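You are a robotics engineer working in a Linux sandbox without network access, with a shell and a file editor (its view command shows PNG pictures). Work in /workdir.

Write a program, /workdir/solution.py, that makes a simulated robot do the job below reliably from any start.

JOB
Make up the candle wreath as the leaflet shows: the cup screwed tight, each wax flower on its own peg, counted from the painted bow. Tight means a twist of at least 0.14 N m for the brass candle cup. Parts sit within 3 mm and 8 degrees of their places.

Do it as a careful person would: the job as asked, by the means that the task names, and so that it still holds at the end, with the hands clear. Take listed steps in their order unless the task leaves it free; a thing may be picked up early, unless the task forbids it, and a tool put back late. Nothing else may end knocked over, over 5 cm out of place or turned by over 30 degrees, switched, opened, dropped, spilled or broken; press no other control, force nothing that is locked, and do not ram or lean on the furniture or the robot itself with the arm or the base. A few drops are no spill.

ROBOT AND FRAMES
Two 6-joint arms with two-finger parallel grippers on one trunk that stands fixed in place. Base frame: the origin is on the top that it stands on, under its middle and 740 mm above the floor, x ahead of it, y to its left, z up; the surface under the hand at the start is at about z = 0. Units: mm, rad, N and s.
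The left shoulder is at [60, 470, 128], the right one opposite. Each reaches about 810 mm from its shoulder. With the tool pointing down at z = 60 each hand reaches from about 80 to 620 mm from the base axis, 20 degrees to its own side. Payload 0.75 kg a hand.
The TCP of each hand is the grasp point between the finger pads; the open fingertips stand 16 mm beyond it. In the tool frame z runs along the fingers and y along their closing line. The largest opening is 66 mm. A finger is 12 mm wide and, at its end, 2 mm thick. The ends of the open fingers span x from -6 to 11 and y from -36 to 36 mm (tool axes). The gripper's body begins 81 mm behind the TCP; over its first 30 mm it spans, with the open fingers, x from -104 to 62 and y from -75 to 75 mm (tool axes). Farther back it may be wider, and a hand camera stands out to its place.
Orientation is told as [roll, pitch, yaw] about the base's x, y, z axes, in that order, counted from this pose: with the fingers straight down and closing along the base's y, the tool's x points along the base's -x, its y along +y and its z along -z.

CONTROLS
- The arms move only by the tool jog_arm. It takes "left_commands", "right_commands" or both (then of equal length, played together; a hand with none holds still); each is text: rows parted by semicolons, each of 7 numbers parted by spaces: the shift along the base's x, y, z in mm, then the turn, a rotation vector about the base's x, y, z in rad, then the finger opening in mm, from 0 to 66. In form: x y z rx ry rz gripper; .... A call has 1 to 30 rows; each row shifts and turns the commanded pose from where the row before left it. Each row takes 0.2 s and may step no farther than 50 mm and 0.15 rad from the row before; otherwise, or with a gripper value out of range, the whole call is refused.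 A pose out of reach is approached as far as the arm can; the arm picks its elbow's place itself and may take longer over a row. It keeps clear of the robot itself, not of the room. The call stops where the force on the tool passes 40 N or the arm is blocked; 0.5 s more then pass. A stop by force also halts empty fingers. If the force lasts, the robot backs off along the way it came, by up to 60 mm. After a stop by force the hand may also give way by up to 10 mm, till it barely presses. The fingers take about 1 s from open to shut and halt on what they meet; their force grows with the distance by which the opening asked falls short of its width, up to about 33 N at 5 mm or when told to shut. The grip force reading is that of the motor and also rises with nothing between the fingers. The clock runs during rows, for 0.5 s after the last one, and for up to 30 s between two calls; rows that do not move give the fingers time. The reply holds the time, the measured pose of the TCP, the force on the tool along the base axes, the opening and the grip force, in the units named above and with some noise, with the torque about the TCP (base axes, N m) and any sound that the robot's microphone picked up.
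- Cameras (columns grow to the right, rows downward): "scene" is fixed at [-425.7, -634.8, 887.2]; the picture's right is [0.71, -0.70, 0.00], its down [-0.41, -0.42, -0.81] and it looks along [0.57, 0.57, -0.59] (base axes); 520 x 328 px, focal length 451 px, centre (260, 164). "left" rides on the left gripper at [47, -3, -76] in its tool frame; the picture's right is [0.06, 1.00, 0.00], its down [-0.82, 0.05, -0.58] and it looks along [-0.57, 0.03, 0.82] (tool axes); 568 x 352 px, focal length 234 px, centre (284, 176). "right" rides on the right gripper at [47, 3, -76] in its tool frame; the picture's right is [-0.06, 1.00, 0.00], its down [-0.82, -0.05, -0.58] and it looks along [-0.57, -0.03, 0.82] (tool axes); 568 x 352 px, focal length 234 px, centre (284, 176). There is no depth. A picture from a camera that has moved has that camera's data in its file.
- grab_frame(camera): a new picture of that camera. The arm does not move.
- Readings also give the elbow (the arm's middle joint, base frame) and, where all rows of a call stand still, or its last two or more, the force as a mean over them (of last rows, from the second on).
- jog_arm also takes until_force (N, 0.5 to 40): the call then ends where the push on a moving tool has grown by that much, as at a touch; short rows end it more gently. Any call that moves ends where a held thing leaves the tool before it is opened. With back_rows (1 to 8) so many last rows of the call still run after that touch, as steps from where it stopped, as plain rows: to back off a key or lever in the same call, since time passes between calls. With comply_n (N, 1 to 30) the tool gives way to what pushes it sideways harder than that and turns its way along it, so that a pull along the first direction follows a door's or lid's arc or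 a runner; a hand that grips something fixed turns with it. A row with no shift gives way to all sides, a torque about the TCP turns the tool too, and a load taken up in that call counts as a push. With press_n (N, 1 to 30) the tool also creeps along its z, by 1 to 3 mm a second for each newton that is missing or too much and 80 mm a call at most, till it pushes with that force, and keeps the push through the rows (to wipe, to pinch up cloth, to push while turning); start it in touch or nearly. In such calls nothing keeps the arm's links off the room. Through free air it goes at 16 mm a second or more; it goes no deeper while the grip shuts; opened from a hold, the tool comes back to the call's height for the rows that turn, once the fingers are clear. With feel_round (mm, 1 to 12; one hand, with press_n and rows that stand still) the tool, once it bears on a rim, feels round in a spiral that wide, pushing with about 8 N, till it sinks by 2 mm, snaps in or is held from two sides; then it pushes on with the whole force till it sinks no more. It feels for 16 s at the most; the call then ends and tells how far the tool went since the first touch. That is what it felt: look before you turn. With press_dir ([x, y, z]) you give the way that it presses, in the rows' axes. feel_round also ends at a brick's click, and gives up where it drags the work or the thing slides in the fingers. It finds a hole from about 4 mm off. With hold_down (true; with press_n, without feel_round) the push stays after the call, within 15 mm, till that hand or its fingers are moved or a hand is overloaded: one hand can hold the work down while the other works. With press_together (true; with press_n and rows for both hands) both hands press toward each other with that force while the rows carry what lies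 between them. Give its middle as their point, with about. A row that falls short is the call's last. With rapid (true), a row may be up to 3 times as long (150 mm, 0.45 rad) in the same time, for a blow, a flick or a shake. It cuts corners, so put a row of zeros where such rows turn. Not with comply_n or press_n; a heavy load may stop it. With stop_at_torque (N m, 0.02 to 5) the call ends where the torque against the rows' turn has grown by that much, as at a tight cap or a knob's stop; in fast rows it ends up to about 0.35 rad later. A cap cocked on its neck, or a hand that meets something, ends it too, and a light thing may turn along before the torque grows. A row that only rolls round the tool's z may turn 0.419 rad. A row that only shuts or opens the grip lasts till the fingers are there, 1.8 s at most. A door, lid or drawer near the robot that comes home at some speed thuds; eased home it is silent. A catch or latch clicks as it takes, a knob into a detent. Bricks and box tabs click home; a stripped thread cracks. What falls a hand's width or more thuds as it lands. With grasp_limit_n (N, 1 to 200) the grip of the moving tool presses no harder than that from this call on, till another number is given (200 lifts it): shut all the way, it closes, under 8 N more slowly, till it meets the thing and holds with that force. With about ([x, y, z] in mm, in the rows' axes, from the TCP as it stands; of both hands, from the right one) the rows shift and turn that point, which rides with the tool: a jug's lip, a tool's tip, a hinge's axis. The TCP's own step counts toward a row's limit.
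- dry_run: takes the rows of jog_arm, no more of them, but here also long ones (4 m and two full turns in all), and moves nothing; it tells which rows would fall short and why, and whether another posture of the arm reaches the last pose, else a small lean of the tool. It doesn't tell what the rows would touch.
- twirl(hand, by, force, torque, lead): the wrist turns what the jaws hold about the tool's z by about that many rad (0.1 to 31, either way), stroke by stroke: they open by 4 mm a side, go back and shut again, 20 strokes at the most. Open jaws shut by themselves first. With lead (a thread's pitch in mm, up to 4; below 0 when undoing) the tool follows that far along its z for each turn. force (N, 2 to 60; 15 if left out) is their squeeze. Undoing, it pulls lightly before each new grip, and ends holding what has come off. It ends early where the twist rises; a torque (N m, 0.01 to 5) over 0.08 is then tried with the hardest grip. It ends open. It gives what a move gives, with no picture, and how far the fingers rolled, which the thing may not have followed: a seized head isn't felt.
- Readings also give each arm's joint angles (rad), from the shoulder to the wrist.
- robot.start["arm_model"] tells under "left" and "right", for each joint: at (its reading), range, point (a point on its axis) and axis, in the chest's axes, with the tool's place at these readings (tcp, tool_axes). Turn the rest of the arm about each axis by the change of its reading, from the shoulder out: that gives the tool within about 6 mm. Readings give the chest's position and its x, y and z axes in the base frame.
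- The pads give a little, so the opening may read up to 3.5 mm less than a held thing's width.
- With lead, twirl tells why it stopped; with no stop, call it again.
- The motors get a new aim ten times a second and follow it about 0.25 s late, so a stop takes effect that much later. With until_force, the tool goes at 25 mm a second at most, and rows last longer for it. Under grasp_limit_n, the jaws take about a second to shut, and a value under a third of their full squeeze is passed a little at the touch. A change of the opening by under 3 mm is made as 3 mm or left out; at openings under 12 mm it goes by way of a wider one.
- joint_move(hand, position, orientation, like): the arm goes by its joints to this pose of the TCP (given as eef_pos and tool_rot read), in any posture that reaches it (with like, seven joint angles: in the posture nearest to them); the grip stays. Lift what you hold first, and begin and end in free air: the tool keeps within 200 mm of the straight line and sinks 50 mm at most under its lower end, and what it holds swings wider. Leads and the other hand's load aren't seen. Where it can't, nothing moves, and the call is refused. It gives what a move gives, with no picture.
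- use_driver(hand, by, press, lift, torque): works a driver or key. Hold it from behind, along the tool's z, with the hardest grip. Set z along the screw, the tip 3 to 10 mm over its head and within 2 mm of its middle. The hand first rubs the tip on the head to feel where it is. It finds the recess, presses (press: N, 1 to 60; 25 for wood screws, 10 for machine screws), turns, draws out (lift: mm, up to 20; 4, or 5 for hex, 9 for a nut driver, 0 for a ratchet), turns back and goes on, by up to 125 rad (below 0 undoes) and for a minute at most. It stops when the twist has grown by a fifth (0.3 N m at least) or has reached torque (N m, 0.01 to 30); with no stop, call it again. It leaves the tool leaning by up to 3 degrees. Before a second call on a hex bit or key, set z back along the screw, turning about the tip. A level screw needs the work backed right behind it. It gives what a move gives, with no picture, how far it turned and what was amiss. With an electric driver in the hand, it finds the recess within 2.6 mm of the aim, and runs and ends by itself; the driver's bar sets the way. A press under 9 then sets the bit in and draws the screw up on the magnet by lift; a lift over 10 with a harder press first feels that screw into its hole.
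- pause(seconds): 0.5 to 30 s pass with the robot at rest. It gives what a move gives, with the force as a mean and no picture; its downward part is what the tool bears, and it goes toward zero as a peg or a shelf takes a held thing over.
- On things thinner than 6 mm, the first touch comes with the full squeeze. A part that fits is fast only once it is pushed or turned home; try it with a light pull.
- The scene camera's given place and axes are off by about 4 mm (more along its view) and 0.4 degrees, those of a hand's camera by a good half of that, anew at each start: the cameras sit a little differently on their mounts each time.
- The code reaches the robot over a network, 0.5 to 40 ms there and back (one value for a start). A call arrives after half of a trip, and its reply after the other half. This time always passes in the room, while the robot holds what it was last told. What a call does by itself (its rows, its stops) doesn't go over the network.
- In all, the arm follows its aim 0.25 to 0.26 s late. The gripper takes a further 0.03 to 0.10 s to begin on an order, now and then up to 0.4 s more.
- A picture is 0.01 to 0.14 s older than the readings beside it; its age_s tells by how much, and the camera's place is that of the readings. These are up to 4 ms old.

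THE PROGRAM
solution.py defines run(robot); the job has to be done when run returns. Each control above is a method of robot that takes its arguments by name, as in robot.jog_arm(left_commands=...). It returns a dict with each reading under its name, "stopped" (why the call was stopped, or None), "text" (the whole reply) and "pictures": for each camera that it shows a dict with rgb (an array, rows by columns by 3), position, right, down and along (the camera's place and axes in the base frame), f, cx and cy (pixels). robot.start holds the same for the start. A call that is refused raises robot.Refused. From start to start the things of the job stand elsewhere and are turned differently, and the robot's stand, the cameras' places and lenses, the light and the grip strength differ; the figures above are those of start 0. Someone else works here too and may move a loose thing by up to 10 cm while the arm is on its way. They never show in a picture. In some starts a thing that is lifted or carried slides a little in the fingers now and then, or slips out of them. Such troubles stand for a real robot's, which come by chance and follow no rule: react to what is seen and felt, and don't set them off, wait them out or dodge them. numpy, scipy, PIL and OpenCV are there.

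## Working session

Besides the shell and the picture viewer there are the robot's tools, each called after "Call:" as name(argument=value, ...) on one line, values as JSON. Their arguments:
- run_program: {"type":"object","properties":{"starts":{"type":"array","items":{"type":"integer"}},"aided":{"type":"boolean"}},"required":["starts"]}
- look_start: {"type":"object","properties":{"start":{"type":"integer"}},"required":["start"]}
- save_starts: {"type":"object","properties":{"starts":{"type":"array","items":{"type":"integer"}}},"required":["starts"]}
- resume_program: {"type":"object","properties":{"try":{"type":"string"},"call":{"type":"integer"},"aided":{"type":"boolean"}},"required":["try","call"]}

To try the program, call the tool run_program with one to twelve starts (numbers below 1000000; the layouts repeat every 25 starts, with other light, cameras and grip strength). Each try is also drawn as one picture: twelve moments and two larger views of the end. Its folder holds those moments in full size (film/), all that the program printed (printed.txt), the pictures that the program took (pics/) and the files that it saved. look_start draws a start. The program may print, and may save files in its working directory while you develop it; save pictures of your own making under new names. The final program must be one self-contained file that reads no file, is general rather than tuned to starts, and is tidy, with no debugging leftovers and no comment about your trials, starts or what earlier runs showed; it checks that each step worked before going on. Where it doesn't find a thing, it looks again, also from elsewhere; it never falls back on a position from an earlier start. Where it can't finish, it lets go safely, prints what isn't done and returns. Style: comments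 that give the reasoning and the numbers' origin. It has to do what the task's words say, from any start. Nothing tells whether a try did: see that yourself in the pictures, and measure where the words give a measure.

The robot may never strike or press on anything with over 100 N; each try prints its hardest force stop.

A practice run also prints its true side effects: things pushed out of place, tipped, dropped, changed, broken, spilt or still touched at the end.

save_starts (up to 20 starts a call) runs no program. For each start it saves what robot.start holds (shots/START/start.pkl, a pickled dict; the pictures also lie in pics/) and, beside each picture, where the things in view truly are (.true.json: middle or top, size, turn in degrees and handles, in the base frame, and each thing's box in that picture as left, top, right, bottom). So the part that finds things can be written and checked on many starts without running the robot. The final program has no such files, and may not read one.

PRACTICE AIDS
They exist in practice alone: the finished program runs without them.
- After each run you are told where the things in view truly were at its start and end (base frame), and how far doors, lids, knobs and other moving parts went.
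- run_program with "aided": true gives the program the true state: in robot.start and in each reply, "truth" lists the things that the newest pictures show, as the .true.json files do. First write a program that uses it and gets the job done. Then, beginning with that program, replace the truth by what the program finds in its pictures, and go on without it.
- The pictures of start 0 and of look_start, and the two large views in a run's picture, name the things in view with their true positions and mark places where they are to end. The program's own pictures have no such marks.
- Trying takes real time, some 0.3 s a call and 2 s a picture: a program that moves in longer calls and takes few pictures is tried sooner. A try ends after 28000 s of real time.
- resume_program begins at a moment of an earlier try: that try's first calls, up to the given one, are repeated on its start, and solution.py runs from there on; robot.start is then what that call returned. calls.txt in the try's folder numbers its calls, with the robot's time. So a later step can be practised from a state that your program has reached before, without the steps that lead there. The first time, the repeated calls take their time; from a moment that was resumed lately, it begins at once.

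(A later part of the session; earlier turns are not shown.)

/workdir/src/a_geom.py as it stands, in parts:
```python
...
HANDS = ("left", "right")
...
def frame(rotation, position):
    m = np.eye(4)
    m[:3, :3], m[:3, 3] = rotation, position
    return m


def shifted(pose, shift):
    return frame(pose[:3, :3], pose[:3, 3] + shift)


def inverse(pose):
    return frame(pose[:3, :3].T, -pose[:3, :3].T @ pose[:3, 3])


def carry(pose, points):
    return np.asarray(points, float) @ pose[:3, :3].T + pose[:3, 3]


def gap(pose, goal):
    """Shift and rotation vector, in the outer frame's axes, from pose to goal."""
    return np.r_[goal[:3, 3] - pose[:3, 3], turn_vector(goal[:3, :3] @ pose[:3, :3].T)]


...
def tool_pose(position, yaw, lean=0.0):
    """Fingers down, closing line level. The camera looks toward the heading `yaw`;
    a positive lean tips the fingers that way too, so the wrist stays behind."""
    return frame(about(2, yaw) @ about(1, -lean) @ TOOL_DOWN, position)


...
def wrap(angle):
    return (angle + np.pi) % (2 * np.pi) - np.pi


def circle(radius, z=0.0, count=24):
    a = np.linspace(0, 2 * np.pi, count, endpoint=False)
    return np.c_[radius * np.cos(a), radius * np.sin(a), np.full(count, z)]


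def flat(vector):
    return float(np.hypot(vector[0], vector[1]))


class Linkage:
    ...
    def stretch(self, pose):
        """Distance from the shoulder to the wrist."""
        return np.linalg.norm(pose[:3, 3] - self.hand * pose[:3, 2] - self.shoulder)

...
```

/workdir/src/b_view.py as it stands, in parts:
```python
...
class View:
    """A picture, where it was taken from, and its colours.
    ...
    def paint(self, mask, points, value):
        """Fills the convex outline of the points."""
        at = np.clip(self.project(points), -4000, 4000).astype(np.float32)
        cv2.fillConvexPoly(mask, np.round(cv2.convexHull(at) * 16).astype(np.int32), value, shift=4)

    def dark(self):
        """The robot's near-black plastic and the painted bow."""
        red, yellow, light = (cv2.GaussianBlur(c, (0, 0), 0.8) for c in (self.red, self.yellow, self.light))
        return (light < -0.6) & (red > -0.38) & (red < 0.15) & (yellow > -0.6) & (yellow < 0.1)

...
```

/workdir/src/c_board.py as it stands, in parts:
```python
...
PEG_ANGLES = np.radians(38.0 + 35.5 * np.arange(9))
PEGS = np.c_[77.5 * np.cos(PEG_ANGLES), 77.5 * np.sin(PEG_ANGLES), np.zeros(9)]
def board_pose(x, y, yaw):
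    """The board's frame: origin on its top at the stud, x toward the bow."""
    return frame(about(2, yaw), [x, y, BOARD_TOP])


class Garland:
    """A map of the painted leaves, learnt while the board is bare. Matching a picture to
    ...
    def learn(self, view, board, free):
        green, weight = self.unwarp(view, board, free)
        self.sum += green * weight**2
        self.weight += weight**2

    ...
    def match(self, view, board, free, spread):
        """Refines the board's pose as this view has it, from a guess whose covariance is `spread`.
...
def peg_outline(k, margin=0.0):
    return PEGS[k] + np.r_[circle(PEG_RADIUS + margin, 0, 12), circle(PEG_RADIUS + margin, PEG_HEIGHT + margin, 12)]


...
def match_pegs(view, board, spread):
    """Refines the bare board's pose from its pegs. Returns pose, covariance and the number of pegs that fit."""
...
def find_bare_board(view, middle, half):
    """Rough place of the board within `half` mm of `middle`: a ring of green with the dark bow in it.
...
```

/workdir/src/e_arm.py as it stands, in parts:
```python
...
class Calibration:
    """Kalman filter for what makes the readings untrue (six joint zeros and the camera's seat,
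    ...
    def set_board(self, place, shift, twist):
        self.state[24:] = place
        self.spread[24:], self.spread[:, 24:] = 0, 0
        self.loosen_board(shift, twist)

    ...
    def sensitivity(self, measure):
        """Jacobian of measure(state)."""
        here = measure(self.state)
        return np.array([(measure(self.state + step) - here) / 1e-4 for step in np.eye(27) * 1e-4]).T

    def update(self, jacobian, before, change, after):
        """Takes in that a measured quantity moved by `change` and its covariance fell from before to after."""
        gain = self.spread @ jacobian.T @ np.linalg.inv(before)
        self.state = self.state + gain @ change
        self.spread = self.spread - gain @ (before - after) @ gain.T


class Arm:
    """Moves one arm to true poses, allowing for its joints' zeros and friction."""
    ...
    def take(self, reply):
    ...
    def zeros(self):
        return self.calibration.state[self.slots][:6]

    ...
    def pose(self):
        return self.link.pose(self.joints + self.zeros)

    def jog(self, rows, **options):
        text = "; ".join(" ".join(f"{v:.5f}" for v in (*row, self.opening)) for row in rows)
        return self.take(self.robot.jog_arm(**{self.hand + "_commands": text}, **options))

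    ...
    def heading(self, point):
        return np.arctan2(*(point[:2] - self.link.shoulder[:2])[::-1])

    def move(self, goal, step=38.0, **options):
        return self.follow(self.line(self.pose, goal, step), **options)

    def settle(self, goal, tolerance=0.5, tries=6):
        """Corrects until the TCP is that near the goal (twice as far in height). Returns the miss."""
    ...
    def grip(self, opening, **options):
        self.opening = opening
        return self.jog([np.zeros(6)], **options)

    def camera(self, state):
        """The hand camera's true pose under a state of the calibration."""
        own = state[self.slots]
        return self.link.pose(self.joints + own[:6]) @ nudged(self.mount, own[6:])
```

```bash
cd /workdir; cat > exp_base.py <<'E'

import pickle, traceback
np.set_printoptions(precision=2,suppress=True,linewidth=190)
class Spy:
    def __init__(s,robot): s.r=robot; s.start=robot.start; s.Refused=robot.Refused; s.truth=robot.start.get('truth'); s.verbose=False; s.n=0
    def __getattr__(s,name):
        def call(**kw):
            r=getattr(s.r,name)(**kw); s.n+=1
            if r.get('truth'): s.truth=r['truth']
            if name!='grab_frame':
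                odd=[l for l in r['text'].split('\n') if not l.startswith(('t:','left_','right_','chest','left joints','right joints','every row'))]
                if odd or r['stopped']: print('   #',s.n,name,r.get('t'),r['stopped'],odd)
            return r
        return call
class Exp:
    def __init__(s,robot):
        s.robot=Spy(robot); s.cal=Calibration(); s.arms={h:Arm(s.robot,h,s.cal) for h in HANDS}; s.G=Garland(); s.log=[]; s.placed=[]
    def true(s,n,near=None):
        T=[t for t in s.robot.truth if n in t['name']]
        if near is not None: T.sort(key=lambda t:flat(np.array(t['centre'][:2])-near[:2]))
        return T[0] if T else None
    def view(s,arm,tag=''):
        p=s.robot.grab_frame(camera=arm.hand)['pictures'][arm.hand]
        v=View(p,arm.camera(s.cal.state)); d=cv2.morphologyEx(v.dark().astype(np.uint8),cv2.MORPH_OPEN,np.ones((5,5)))
        n,lab=cv2.connectedComponents(d); big=np.isin(lab,[k for k in np.unique(lab[-3:]) if k>0])
        v.free=(cv2.dilate(big.astype(np.uint8),np.ones((7,7)))==0).astype(np.uint8)
        s.log.append(dict(tag=tag,hand=arm.hand,pic=p,pose=v.pose.copy(),tool=arm.pose,width=arm.width,truth=s.robot.truth,state=s.cal.state.copy(),reading=arm.reading))
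        return v
    def board(s,arm,v,bare=False,hidden=()):
        cal=s.cal
        for first in ((True,False) if bare and not hasattr(arm,'seen') else (False,)):
            v.pose=arm.camera(cal.state); B0=cal.board
            H=cal.sensitivity(lambda x:gap(B0,v.pose@inverse(arm.camera(x))@board_pose(*x[24:])))
            S=H@cal.spread@H.T+np.diag([.3,.3,.3,.002,.002,.002])**2
            if first:
                x,y,yaw,sc,dk=find_bare_board(v,B0[:3,3],45); g=board_pose(x,y,cal.state[26]); B,C,n=match_pegs(v,g,S); print('first',n,sc,gap(B0,B)*[1,1,1,57,57,57])
                cal.update(H,S,gap(B0,B),S); arm.seen=1; continue
            if bare: B,C,n=match_pegs(v,B0,S)
            else: B=B0
            free=v.free.copy()
            for k in range(9): v.paint(free,carry(B,peg_outline(k,1.5)),0)
            for pts in hidden: v.paint(free,pts,0)
            for pts in s.placed: v.paint(free,carry(B,pts),0)
            if bare:
                if n>=7: s.G.learn(v,B,free)
            else: B,C,n=s.G.match(v,B0,free,S)
            print('  board',round(n,2),gap(B0,B)*[1,1,1,57,57,57],'sd',np.sqrt(np.diag(C))*[1,1,1,57,57,57])
            cam=v.pose; cal.update(H,S,gap(B0,B),C)
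        return arm.camera(cal.state)@inverse(cam)@B
    def setup(s,hands=HANDS):
        for a in s.arms.values(): s.park(a)
        s.robot.grab_frame(camera='scene')
        b=s.true('board'); s.cal.set_board([*b['centre'][:2],np.radians(b['yaw']-90)],.5,.01)
        for h in hands:
            a=s.arms[h]
            for dy,lean,z in ((0,0,150),(.9,.1,140),(-1.0,-.15,150),(-.1,.35,120)):
                c=s.cal.board[:3,3]; yaw=a.heading(c)+dy*a.side
                T=tool_pose(c,yaw,lean); T=shifted(T,-T[:3,2]*z*.95+T[:3,0]*55)
                while a.link.stretch(T)>585: T=shifted(T,-np.r_[np.cos(a.heading(c)),np.sin(a.heading(c)),0]*5)
                a.move(T); s.board(a,s.view(a,'board'),True)
            print(h,'zeros',np.degrees(a.zeros),s.cal.state[a.slots][6:9])
            s.park(a)
    def park(s,a): a.move(shifted(a.pose,[0,0,max(0,130-a.pose[2,3])])); a.move(tool_pose([250,380*a.side,260],0))
    def show(s,a,msg,goal=None):
        print(msg,'t',a.reply['t'],'p',a.pose[:3,3],'' if goal is None else gap(goal,a.pose)*[1,1,1,57,57,57],'F',a.force,'M',a.reply[a.hand+'_wrist_torque'],'w',a.width,a.reply[a.hand+'_grasp_force'])
    def tell(s,*names,near=None):
        for n in names:
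            t=s.true(n,near); print('    truth',n,t and (t['centre'],t['yaw'],t['tilt'],t['foot_top_z']))
    def pick(s,a,name,yaw,lean,z,near=None,opening=66):
        s.robot.grab_frame(camera='scene')
        c=np.array(s.true(name,near)['centre']); G=tool_pose([c[0],c[1],z],yaw,lean)
        a.opening=opening
        a.move(shifted(G,[0,0,110])); a.move(shifted(G,[0,0,55])); s.view(a,name+' over')
        c=np.array(s.true(name,c)['centre']); G=tool_pose([c[0],c[1],z],yaw,lean)
        a.move(shifted(G,[0,0,55])); a.move(G,12); s.show(a,'down',G); print('settle',a.settle(G)); s.show(a,'settled',G); s.view(a,name+' round')
        a.grip(0); s.show(a,'shut',G); s.view(a,name+' shut'); s.tell(name,near=c)
        held=inverse(a.pose)@frame(np.eye(3),[c[0],c[1],0]); held[1,3]=0
        a.move(shifted(G,[0,0,80])); s.show(a,'up'); s.view(a,name+' held'); s.tell(name,near=c)
        return held
def run(robot):
    x=Exp(robot)
    try: experiment(x)
    except Exception: traceback.print_exc(file=__import__('sys').stdout)
    pickle.dump(x.log,open('log.pkl','wb'))
E
cat > exp.py <<'E'
def experiment(x):
    x.setup()
    a=x.arms['right']
    held=x.pick(a,'cup',0.4,0,26)
    cyl=lambda r,h:np.r_[circle(r,0),circle(r,h)]
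    B=x.cal.board; yaw=a.heading(B[:3,3])
    def goal(B,p,h):
        T=tool_pose([0,0,0],yaw,0); return shifted(T,carry(B,p)+[0,0,h]-carry(T,held[:3,3]))
    a.move(shifted(a.pose,[0,0,30])); a.move(goal(B,[0,0,0],90)); a.move(goal(B,[0,0,0],25),12)
    for k in range(2):
        B=x.board(a,x.view(a,'cup hover'),hidden=[carry(a.pose@held,cyl(27,30))]); G=goal(B,[0,0,0],14); print('settle',a.settle(G)); x.show(a,'hover',G)
    x.tell('cup','board')
    a.jog([np.zeros(6)]*8,press_n=5,press_dir=[0,0,-1]); x.show(a,'pressed',goal(B,[0,0,0],0)); x.view(a,'cup on'); x.tell('cup','board')
    for k in range(3):
        r=a.take(x.robot.twirl(hand='right',by=12,force=20,torque=.25,lead=1.0)); x.show(a,'twirl',goal(B,[0,0,0],0)); x.view(a,'cup tw'); x.tell('cup','board')
    a.opening=66; a.grip(66); a.move(shifted(a.pose,[0,0,70])); x.placed.append(cyl(26,30))
    for name,k,off in (('peony',2,0),('succulent',4,2)):
        held=x.pick(a,name,0.5,0,18.5,near=np.array([300,-200]))
        B=x.cal.board; yaw=x.cal.state[26]+PEG_ANGLES[k]+np.pi/2
        if abs(wrap(yaw-a.heading(B[:3,3])))>np.pi/2: yaw+=np.pi
        a.move(goal(B,PEGS[k],80)); a.move(goal(B,PEGS[k],25),12)
        for _ in range(2):
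            B=x.board(a,x.view(a,name+' hover'),hidden=[carry(a.pose@held,cyl(25,42))]); G=goal(B,PEGS[k]+[off,0,0],13); print('settle',a.settle(G)); x.show(a,'hover',G)
        print('peg',carry(B,PEGS[k])); x.tell(name,'board',near=a.pose[:3,3])
        for n in (4,10,20):
            a.jog([np.zeros(6)]*8,press_n=n,press_dir=[0,0,-1]); x.show(a,f'pressed {n}',goal(B,PEGS[k],0)); x.view(a,name+' on'); x.tell(name,'board',near=a.pose[:3,3])
        a.grip(50); x.show(a,'open',goal(B,PEGS[k],0)); a.move(shifted(a.pose,[0,0,70])); x.view(a,name+' left'); x.tell(name,'board',near=a.pose[:3,3]); x.placed.append(PEGS[k]+cyl(24,42))
    for w in (66,50,36,20,0):
        a.grip(w); x.view(a,'fingers')
    a.grip(66); a.move(tool_pose([260,-60,150],0)); L=x.arms['left']
    for p,yw,ln in (([260,150,170],-np.pi/2,.9),([230,120,130],-1.4,1.0)):
        L.move(tool_pose(p,yw,ln)); x.view(L,'other side')
    a.move(tool_pose([260,-60,150],np.pi/2)); x.view(L,'other front'); x.view(a,'other'); x.log[-1]['other']=L.pose
E
cat src/a_geom.py src/b_view.py src/c_board.py src/e_arm.py exp_base.py exp.py > solution.py
```

```text
(no output)
```

Call:
run_program(starts=[7], aided=true)

```text
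start 7: the program ran to its end; ended at 268 s after 163 calls; force stops 0; side effects: none; picture: runs/006_start7/film.png
truly, at the start (base frame, mm): wreath board middle [308.0, 8.0, 15.0], turned -88.0 degrees; wreath rose middle [147.0, 35.0, 20.0], turned -126.0 degrees; wreath succulent middle [348.0, -237.0, 15.0], turned 86.0 degrees; wreath peony middle [247.0, -161.0, 16.0], turned 34.0 degrees; wreath daisy middle [235.0, 215.0, 10.0], turned -41.0 degrees; wreath succulent middle [352.0, 160.0, 15.0], turned 49.0 degrees; wreath rose middle [77.0, -158.0, 20.0], turned 20.0 degrees; wreath blossom middle [107.0, 115.0, 12.0], turned -2.0 degrees; wreath succulent middle [208.0, -268.0, 15.0], turned 149.0 degrees; wreath peony middle [127.0, 310.0, 16.0], turned -68.0 degrees; pillar candle middle [464.0, 51.0, 39.0], turned -28.0 degrees; china drip ring middle [510.0, 382.0, 6.0], turned 122.0 degrees; brass candle cup middle [464.0, -291.0, 13.0], turned -164.0 degrees; candle wreath leaflet middle [607.0, -40.0, 133.0], turned -89.0 degrees; tall upright middle [415.0, -587.0, 107.0], turned -90.0 degrees; short upright middle [365.0, -587.0, 65.0], turned -90.0 degrees
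truly, at the end (base frame, mm): wreath board middle [307.0, 7.0, 15.0], turned -88.0 degrees; wreath rose middle [147.0, 35.0, 20.0], turned -126.0 degrees; wreath succulent middle [384.0, 10.0, 35.0], turned 147.0 degrees; wreath peony middle [334.0, -64.0, 36.0], turned 25.0 degrees; wreath daisy middle [235.0, 215.0, 10.0], turned -41.0 degrees; wreath succulent middle [352.0, 160.0, 15.0], turned 49.0 degrees; wreath rose middle [77.0, -158.0, 20.0], turned 20.0 degrees; wreath blossom middle [107.0, 115.0, 12.0], turned -2.0 degrees; wreath succulent middle [208.0, -268.0, 15.0], turned 149.0 degrees; wreath peony middle [127.0, 310.0, 16.0], turned -68.0 degrees; pillar candle middle [464.0, 51.0, 39.0], turned -28.0 degrees; china drip ring middle [510.0, 382.0, 6.0], turned 122.0 degrees; brass candle cup middle [307.0, 7.0, 37.0], turned 75.0 degrees; candle wreath leaflet middle [607.0, -40.0, 133.0], turned -89.0 degrees
.49   7.95  47.46] [ 0.4  -0.21 -1.89 -0.16  0.04 -0.01] F [ 4.8  6.5 -2. ] M [0.13, -0.2, 0.01] w 34.8 22.1
  board 0.99 [-0.85 -0.42  0.06 -0.   -0.03 -0.1 ] sd [0.16 0.21 0.3  0.14 0.15 0.11]
settle 0.49680684316784796
hover t 242.8 p [381.89   7.98  48.22] [-0.5  -0.04 -0.94 -0.14 -0.03  0.11] F [ 1.4  2.  -3.9] M [0.26, -0.06, 0.03] w 34.8 21.8
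peg [384.39   7.66  18.11]
    truth succulent ([382.0, 6.0, 45.0], 148.0, 0, [30.0, 60.0])
    truth board ([307.0, 7.0, 15.0], -88.0, 0, [0.0, 29.0])
pressed 4 t 244.9 p [383.71  10.85  38.03] [-0.68  2.82  1.86  1.05 -0.84  0.1 ] F [ 9.9 16.4  4.6] M [-0.24, 0.23, 0.0] w 34.8 21.5
    truth succulent ([384.0, 9.0, 35.0], 148.0, 1, [20.0, 50.0])
    truth board ([307.0, 7.0, 15.0], -88.0, 0, [0.0, 29.0])
pressed 10 t 247.1 p [383.66  11.12  37.79] [-0.73  3.09  1.63  1.95 -1.42 -0.03] F [ 5.6  8.7 13. ] M [-0.28, 0.4, 0.01] w 34.8 22.0
    truth succulent ([384.0, 9.0, 35.0], 148.0, 1, [20.0, 50.0])
    truth board ([307.0, 7.0, 15.0], -88.0, 0, [0.0, 29.0])
pressed 20 t 249.3 p [385.33  11.95  35.67] [ 0.94  3.92 -0.49  2.63 -1.94 -0.13] F [ 0.3  0.4 22.5] M [-0.44, 0.5, -0.01] w 34.0 21.7
    truth succulent ([385.0, 10.0, 34.0], 147.0, 2, [18.0, 50.0])
    truth board ([308.0, 7.0, 16.0], -88.0, 2, [-2.0, 35.0])
open t 250.3 p [391.85  11.82  35.78] [ 7.46  3.8  -0.38  3.29 -2.76 -0.73] F [ 3.5  1.9 17.1] M [-0.32, 0.65, 0.01] w 49.6 0.0
    truth succulent ([384.0, 10.0, 35.0], 147.0, 0, [20.0, 50.0])
    truth board ([307.0, 7.0, 15.0], -88.0, 0, [0.0, 29.0])
   # 157 jog_arm 263.1 stopped in row 3 (left hand): the arm was blocked (upper arm on something outside); the commanded pose is now the measured one ['the left upper arm leant on something, up to 47 N', 'hardest press of base, trunk or arm so far: 47 N', 'stops so far: 1', 'stopped in row 3 (left hand): the arm was blocked (upper arm on something outside); the commanded pose is now the measured one']
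   # 159 jog_arm 264.2 stopped in row 3 (left hand): the arm was blocked (upper arm on something outside); the commanded pose is now the measured one ['the left upper arm leant on something, up to 51 N', 'hardest press of base, trunk or arm so far: 51 N', 'stops so far: 2', 'stopped in row 3 (left hand): the arm was blocked (upper arm on something outside); the commanded pose is now the measured one']
   # 161 jog_arm 267.8 None ['the left upper arm leant on something, up to 12 N', 'hardest press of base, trunk or arm so far: 51 N', 'stops so far: 2']
```

```bash
cd /workdir; cat runs/006_start7/printed.txt | cut -c1-260 | head -150
```

```text
first 7 0.5062834620475769 [-6.54  8.28  4.88 -0.57  2.89  0.82]
  board 7 [-0.4  -0.24  0.56  0.07  0.34 -0.06] sd [0.15 0.14 0.44 0.27 0.34 0.09]
  board 7 [-1.03  0.77  0.03 -0.13 -0.22 -0.04] sd [0.18 0.11 0.29 0.21 0.19 0.09]
  board 7 [ 0.66 -0.74  0.11 -0.11 -0.25 -0.07] sd [0.11 0.12 0.3  0.21 0.26 0.08]
  board 7 [-0.19 -0.71  0.38 -0.12  0.34 -0.13] sd [0.14 0.21 0.24 0.12 0.15 0.08]
left zeros [-1.38  1.07 -0.51  2.8  -1.37 -0.06] [-0.53 -1.85  0.31]
first 8 0.5352622866630554 [ 5.6   6.58  5.68  0.14 -2.7   0.33]
  board 8 [ 0.26  0.36 -0.3   0.45 -0.31 -0.01] sd [0.13 0.17 0.41 0.27 0.27 0.09]
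  board 8 [-3.53  1.9  -0.58  0.34 -0.16 -0.03] sd [0.18 0.11 0.28 0.2  0.18 0.09]
  board 7 [ 0.44  0.22  0.03  0.11  0.07 -0.03] sd [0.11 0.12 0.3  0.2  0.23 0.08]
  board 7 [-0.79 -0.76  0.41 -0.02 -0.18  0.09] sd [0.14 0.21 0.24 0.12 0.15 0.08]
right zeros [-1.61  0.23 -0.02  2.53  2.14 -1.24] [-3.49  0.93  1.04]
down t 47.0 p [ 462.06 -293.25   26.93] [-1.94 -2.25  0.93 -0.06 -0.03 -0.05] F [0.1 1.  3.7] M [-0.14, 0.12, -0.01] w 65.9 0.1
settle 0.734503745460959
settled t 51.5 p [ 463.29 -290.8    24.86] [-0.71  0.2  -1.14 -0.18  0.24 -0.1 ] F [ 4.1  1.6 -2.8] M [-0.07, 0.29, -0.04] w 65.9 0.1
shut t 53.1 p [ 464.2  -290.5    26.14] [ 0.2   0.5   0.14 -0.15  0.19 -0.09] F [ 0.9  0.5 -0.2] M [0.1, -0.04, 0.0] w 45.1 22.4
    truth cup ([464.0, -290.0, 13.0], -165.0, 0, [0.0, 26.0])
up t 54.3 p [ 464.6  -292.    101.77]  F [ 1.1  0.4 -6.4] M [0.0, -0.2, 0.0] w 45.1 21.2
    truth cup ([464.0, -291.0, 89.0], -165.0, 0, [76.0, 102.0])
  board 1.0 [-0.47 -0.62  0.6  -0.06  0.02  0.04] sd [0.1  0.09 0.11 0.12 0.12 0.07]
settle 0.8556526014272926
hover t 64.2 p [307.41   8.55  59.44] [-0.33  0.79  0.97  0.18  0.21  0.01] F [-3.5 -6.2 -2.9] M [-0.18, -0.03, 0.05] w 45.1 22.0
  board 0.99 [-0.19 -0.59  0.5  -0.02 -0.   -0.01] sd [0.1  0.09 0.1  0.1  0.11 0.07]
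settle 2.7643425828495083
hover t 68.8 p [305.63   6.15  56.64] [-2.25 -1.61 -1.85 -0.64  0.24 -0.02] F [ 1.4  3.2 -3.5] M [-0.2, 0.11, -0.02] w 45.1 21.8
    truth cup ([303.0, 2.0, 44.0], -125.0, 0, [31.0, 57.0])
    truth board ([308.0, 8.0, 15.0], -88.0, 0, [0.0, 29.0])
pressed t 71.0 p [307.87   8.78  54.65] [-0.01  1.01 10.15  0.77 -0.4   0.  ] F [2.8 7.5 7.4] M [-0.28, 0.16, 0.02] w 45.1 21.7
    truth cup ([306.0, 4.0, 42.0], -125.0, 1, [29.0, 55.0])
    truth board ([308.0, 8.0, 15.0], -88.0, 0, [0.0, 29.0])
   # 62 twirl 132.1 None ['fingers rolled: 2.67', 'strokes: 5']
twirl t 132.1 p [313.45   7.52  35.4 ] [   5.57   -0.25   -9.1    -2.02    0.87 -174.45] F [-2.  -5.9  0. ] M [0.04, 0.05, -0.04] w 65.9 0.1
    truth cup ([308.0, 8.0, 37.0], 80.0, 0, [24.0, 50.0])
    truth board ([308.0, 8.0, 15.0], -89.0, 0, [0.0, 29.0])
   # 64 twirl 159.3 the arm has no room for the strokes ['fingers rolled: 0.07', 'strokes: 3', 'stopped: the arm has no room for the strokes']
twirl t 159.3 p [308.96  10.44  35.19] [   1.08    2.68   -9.31   -2.05    1.16 -174.05] F [4.1 9.3 3.9] M [-0.3, 0.1, 0.03] w 41.8 21.8
    truth cup ([308.0, 8.0, 37.0], 76.0, 0, [24.0, 50.0])
    truth board ([308.0, 8.0, 15.0], -89.0, 0, [0.0, 29.0])
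   # 66 twirl 184.5 the arm has no room for the strokes ['fingers rolled: 0.052', 'strokes: 3', 'stopped: the arm has no room for the strokes']
twirl t 184.5 p [308.31   9.59  35.77] [   0.43    1.82   -8.73   -3.55    1.9  -174.73] F [-0.6  1.3  0.5] M [-0.24, -0.35, 0.0] w 41.8 21.6
    truth cup ([307.0, 7.0, 37.0], 75.0, 0, [24.0, 51.0])
    truth board ([307.0, 7.0, 15.0], -88.0, 0, [0.0, 30.0])
   # 69 jog_arm 186.4 None ['right hand out of reach, approached as far as the arm can: row 1 (row 1: joint 6 at its end (1 is at the shoulder); short by 36.0 mm and 0.052 rad)']
down t 195.4 p [ 246.6  -161.25   16.88] [-0.4  -0.25 -1.62  0.21 -0.18  0.14] F [ 0.  -1.3  2.8] M [-0.02, -0.03, -0.02] w 65.9 0.0
settle 1.1918476568759326
settled t 199.8 p [ 247.64 -160.     20.01] [ 0.64  1.    1.51  0.01 -0.01  0.12] F [-0.6 -1.8 -4.2] M [0.18, -0.15, 0.05] w 65.9 0.1
shut t 201.5 p [ 248.15 -160.02   20.69] [ 1.15  0.98  2.19  0.02 -0.13  0.17] F [ 0.5 -0.3 -0.3] M [0.09, -0.01, -0.04] w 38.5 21.9
    truth peony ([247.0, -162.0, 16.0], 33.0, 0, [0.0, 32.0])
up t 202.7 p [ 247.85 -159.92   97.56]  F [-0.2  0.5 -4.8] M [0.12, -0.17, 0.03] w 38.5 21.7
    truth peony ([246.0, -162.0, 93.0], 33.0, 0, [77.0, 109.0])
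  board 0.99 [-1.5  -1.43 -0.11  0.05 -0.09  0.04] sd [0.13 0.13 0.18 0.13 0.14 0.09]
settle 1.2767268792943782
hover t 210.2 p [333.62 -64.06  49.49] [-0.9   0.9  -2.16  0.08 -0.01  0.09] F [4.8 7.6 0.3] M [-0.15, 0.17, -0.04] w 38.5 22.2
  board 1.0 [-0.37 -0.31  0.17  0.01 -0.02 -0.02] sd [0.18 0.14 0.27 0.14 0.13 0.11]
settle 0.4631090198123332
hover t 214.0 p [335.06 -64.99  51.72] [ 0.4  -0.24 -0.11 -0.04 -0.15  0.06] F [4.9 7.9 0. ] M [-0.15, 0.18, -0.05] w 38.5 22.1
peg [333.24 -65.27  18.14]
    truth peony ([332.0, -65.0, 48.0], 25.0, 0, [32.0, 64.0])
    truth board ([307.0, 7.0, 15.0], -88.0, 0, [0.0, 29.0])
pressed 4 t 216.2 p [337.03 -64.79  40.05] [ 2.36 -0.04  1.22  0.92 -0.92 -0.21] F [1.4 1.2 3.2] M [-0.23, 0.18, -0.02] w 38.5 21.9
    truth peony ([334.0, -65.0, 36.0], 25.0, 1, [20.0, 53.0])
    truth board ([307.0, 7.0, 15.0], -88.0, 0, [0.0, 29.0])
pressed 10 t 218.3 p [337.57 -64.21  39.22] [ 2.9   0.54  0.39  1.19 -1.01 -0.27] F [-1.5 -2.   9.8] M [-0.39, 0.22, -0.06] w 38.5 22.0
    truth peony ([334.0, -64.0, 36.0], 25.0, 0, [20.0, 52.0])
    truth board ([307.0, 7.0, 15.0], -88.0, 0, [0.0, 29.0])
pressed 20 t 220.5 p [337.81 -63.94  38.97] [ 3.14  0.81  0.14  1.44 -1.23 -0.33] F [-2.5 -3.5 21.1] M [-0.45, 0.37, -0.02] w 38.5 21.2
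    truth peony ([335.0, -64.0, 36.0], 25.0, 0, [20.0, 52.0])
    truth board ([307.0, 7.0, 15.0], -88.0, 0, [0.0, 29.0])
open t 221.5 p [336.74 -61.51  34.33] [ 2.07  3.24 -4.5   1.72 -1.38 -0.12] F [-0.1  2.6 13.6] M [-0.56, 0.19, -0.1] w 49.6 0.1
    truth peony ([335.0, -64.0, 36.0], 25.0, 0, [20.0, 52.0])
    truth board ([307.0, 7.0, 15.0], -88.0, 0, [0.0, 29.0])
down t 228.1 p [ 346.54 -237.55   16.4 ] [-1.46 -0.55 -2.1  -0.23  0.01 -0.01] F [1.3 0.9 3.9] M [-0.2, 0.11, -0.02] w 65.5 0.1
settle 0.34632022194641354
settled t 228.8 p [ 347.87 -236.68   17.85] [-0.13  0.32 -0.65 -0.03 -0.21 -0.01] F [-3.7 -2.9 -0.8] M [0.17, -0.21, 0.02] w 65.5 0.0
shut t 230.0 p [ 348.08 -236.48   18.05] [ 0.08  0.52 -0.45 -0.03 -0.21 -0.01] F [-0.6  0.5  0.2] M [-0.02, 0.02, -0.01] w 34.8 22.0
    truth succulent ([348.0, -237.0, 15.0], 86.0, 0, [0.0, 30.0])
up t 231.2 p [ 348.75 -239.1    91.41]  F [ 0.6  0.3 -4.3] M [0.2, -0.09, -0.02] w 34.8 22.3
    truth succulent ([348.0, -240.0, 88.0], 86.0, 1, [73.0, 104.0])
   # 123 jog_arm 234.1 None ['right hand out of reach, approached as far as the arm can: row 12 (row 12: the arm is stretched; short by 4.0 mm and 0.017 rad)']
  board 0.98 [-1.44 -0.66  0.31 -0.01  0.   -0.04] sd [0.15 0.19 0.29 0.14 0.15 0.11]
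settle 0.9445476918856031
hover t 240.4 p [382.49   7.95  47.46] [ 0.4  -0.21 -1.89 -0.16  0.04 -0.01] F [ 4.8  6.5 -2. ] M [0.13, -0.2, 0.01] w 34.8 22.1
  board 0.99 [-0.85 -0.42  0.06 -0.   -0.03 -0.1 ] sd [0.16 0.21 0.3  0.14 0.15 0.11]
settle 0.49680684316784796
hover t 242.8 p [381.89   7.98  48.22] [-0.5  -0.04 -0.94 -0.14 -0.03  0.11] F [ 1.4  2.  -3.9] M [0.26, -0.06, 0.03] w 34.8 21.8
peg [384.39   7.66  18.11]
    truth succulent ([382.0, 6.0, 45.0], 148.0, 0, [30.0, 60.0])
    truth board ([307.0, 7.0, 15.0], -88.0, 0, [0.0, 29.0])
pressed 4 t 244.9 p [383.71  10.85  38.03] [-0.68  2.82  1.86  1.05 -0.84  0.1 ] F [ 9.9 16.4  4.6] M [-0.24, 0.23, 0.0] w 34.8 21.5
    truth succulent ([384.0, 9.0, 35.0], 148.0, 1, [20.0, 50.0])
    truth board ([307.0, 7.0, 15.0], -88.0, 0, [0.0, 29.0])
pressed 10 t 247.1 p [383.66  11.12  37.79] [-0.73  3.09  1.63  1.95 -1.42 -0.03] F [ 5.6  8.7 13. ] M [-0.28, 0.4, 0.01] w 34.8 22.0
    truth succulent ([384.0, 9.0, 35.0], 148.0, 1, [20.0, 50.0])
    truth board ([307.0, 7.0, 15.0], -88.0, 0, [0.0, 29.0])
pressed 20 t 249.3 p [385.33  11.95  35.67] [ 0.94  3.92 -0.49  2.63 -1.94 -0.13] F [ 0.3  0.4 22.5] M [-0.44, 0.5, -0.01] w 34.0 21.7
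    truth succulent ([385.0, 10.0, 34.0], 147.0, 2, [18.0, 50.0])
    truth board ([308.0, 7.0, 16.0], -88.0, 2, [-2.0, 35.0])
open t 250.3 p [391.85  11.82  35.78] [ 7.46  3.8  -0.38  3.29 -2.76 -0.73] F [ 3.5  1.9 17.1] M [-0.32, 0.65, 0.01] w 49.6 0.0
    truth succulent ([384.0, 10.0, 35.0], 147.0, 0, [20.0, 50.0])
    truth board ([307.0, 7.0, 15.0], -88.0, 0, [0.0, 29.0])
   # 157 jog_arm 263.1 stopped in row 3 (left hand): the arm was blocked (upper arm on something outside); the commanded pose is now the measured one ['the left upper arm leant on something, up to 47 N', 'hardest press of base, trunk or arm so far: 47 N', 'sto
   # 159 jog_arm 264.2 stopped in row 3 (left hand): the arm was blocked (upper arm on something outside); the commanded pose is now the measured one ['the left upper arm leant on something, up to 51 N', 'hardest press of base, trunk or arm so far: 51 N', 'sto
   # 161 jog_arm 267.8 None ['the left upper arm leant on something, up to 12 N', 'hardest press of base, trunk or arm so far: 51 N', 'stops so far: 2']
```

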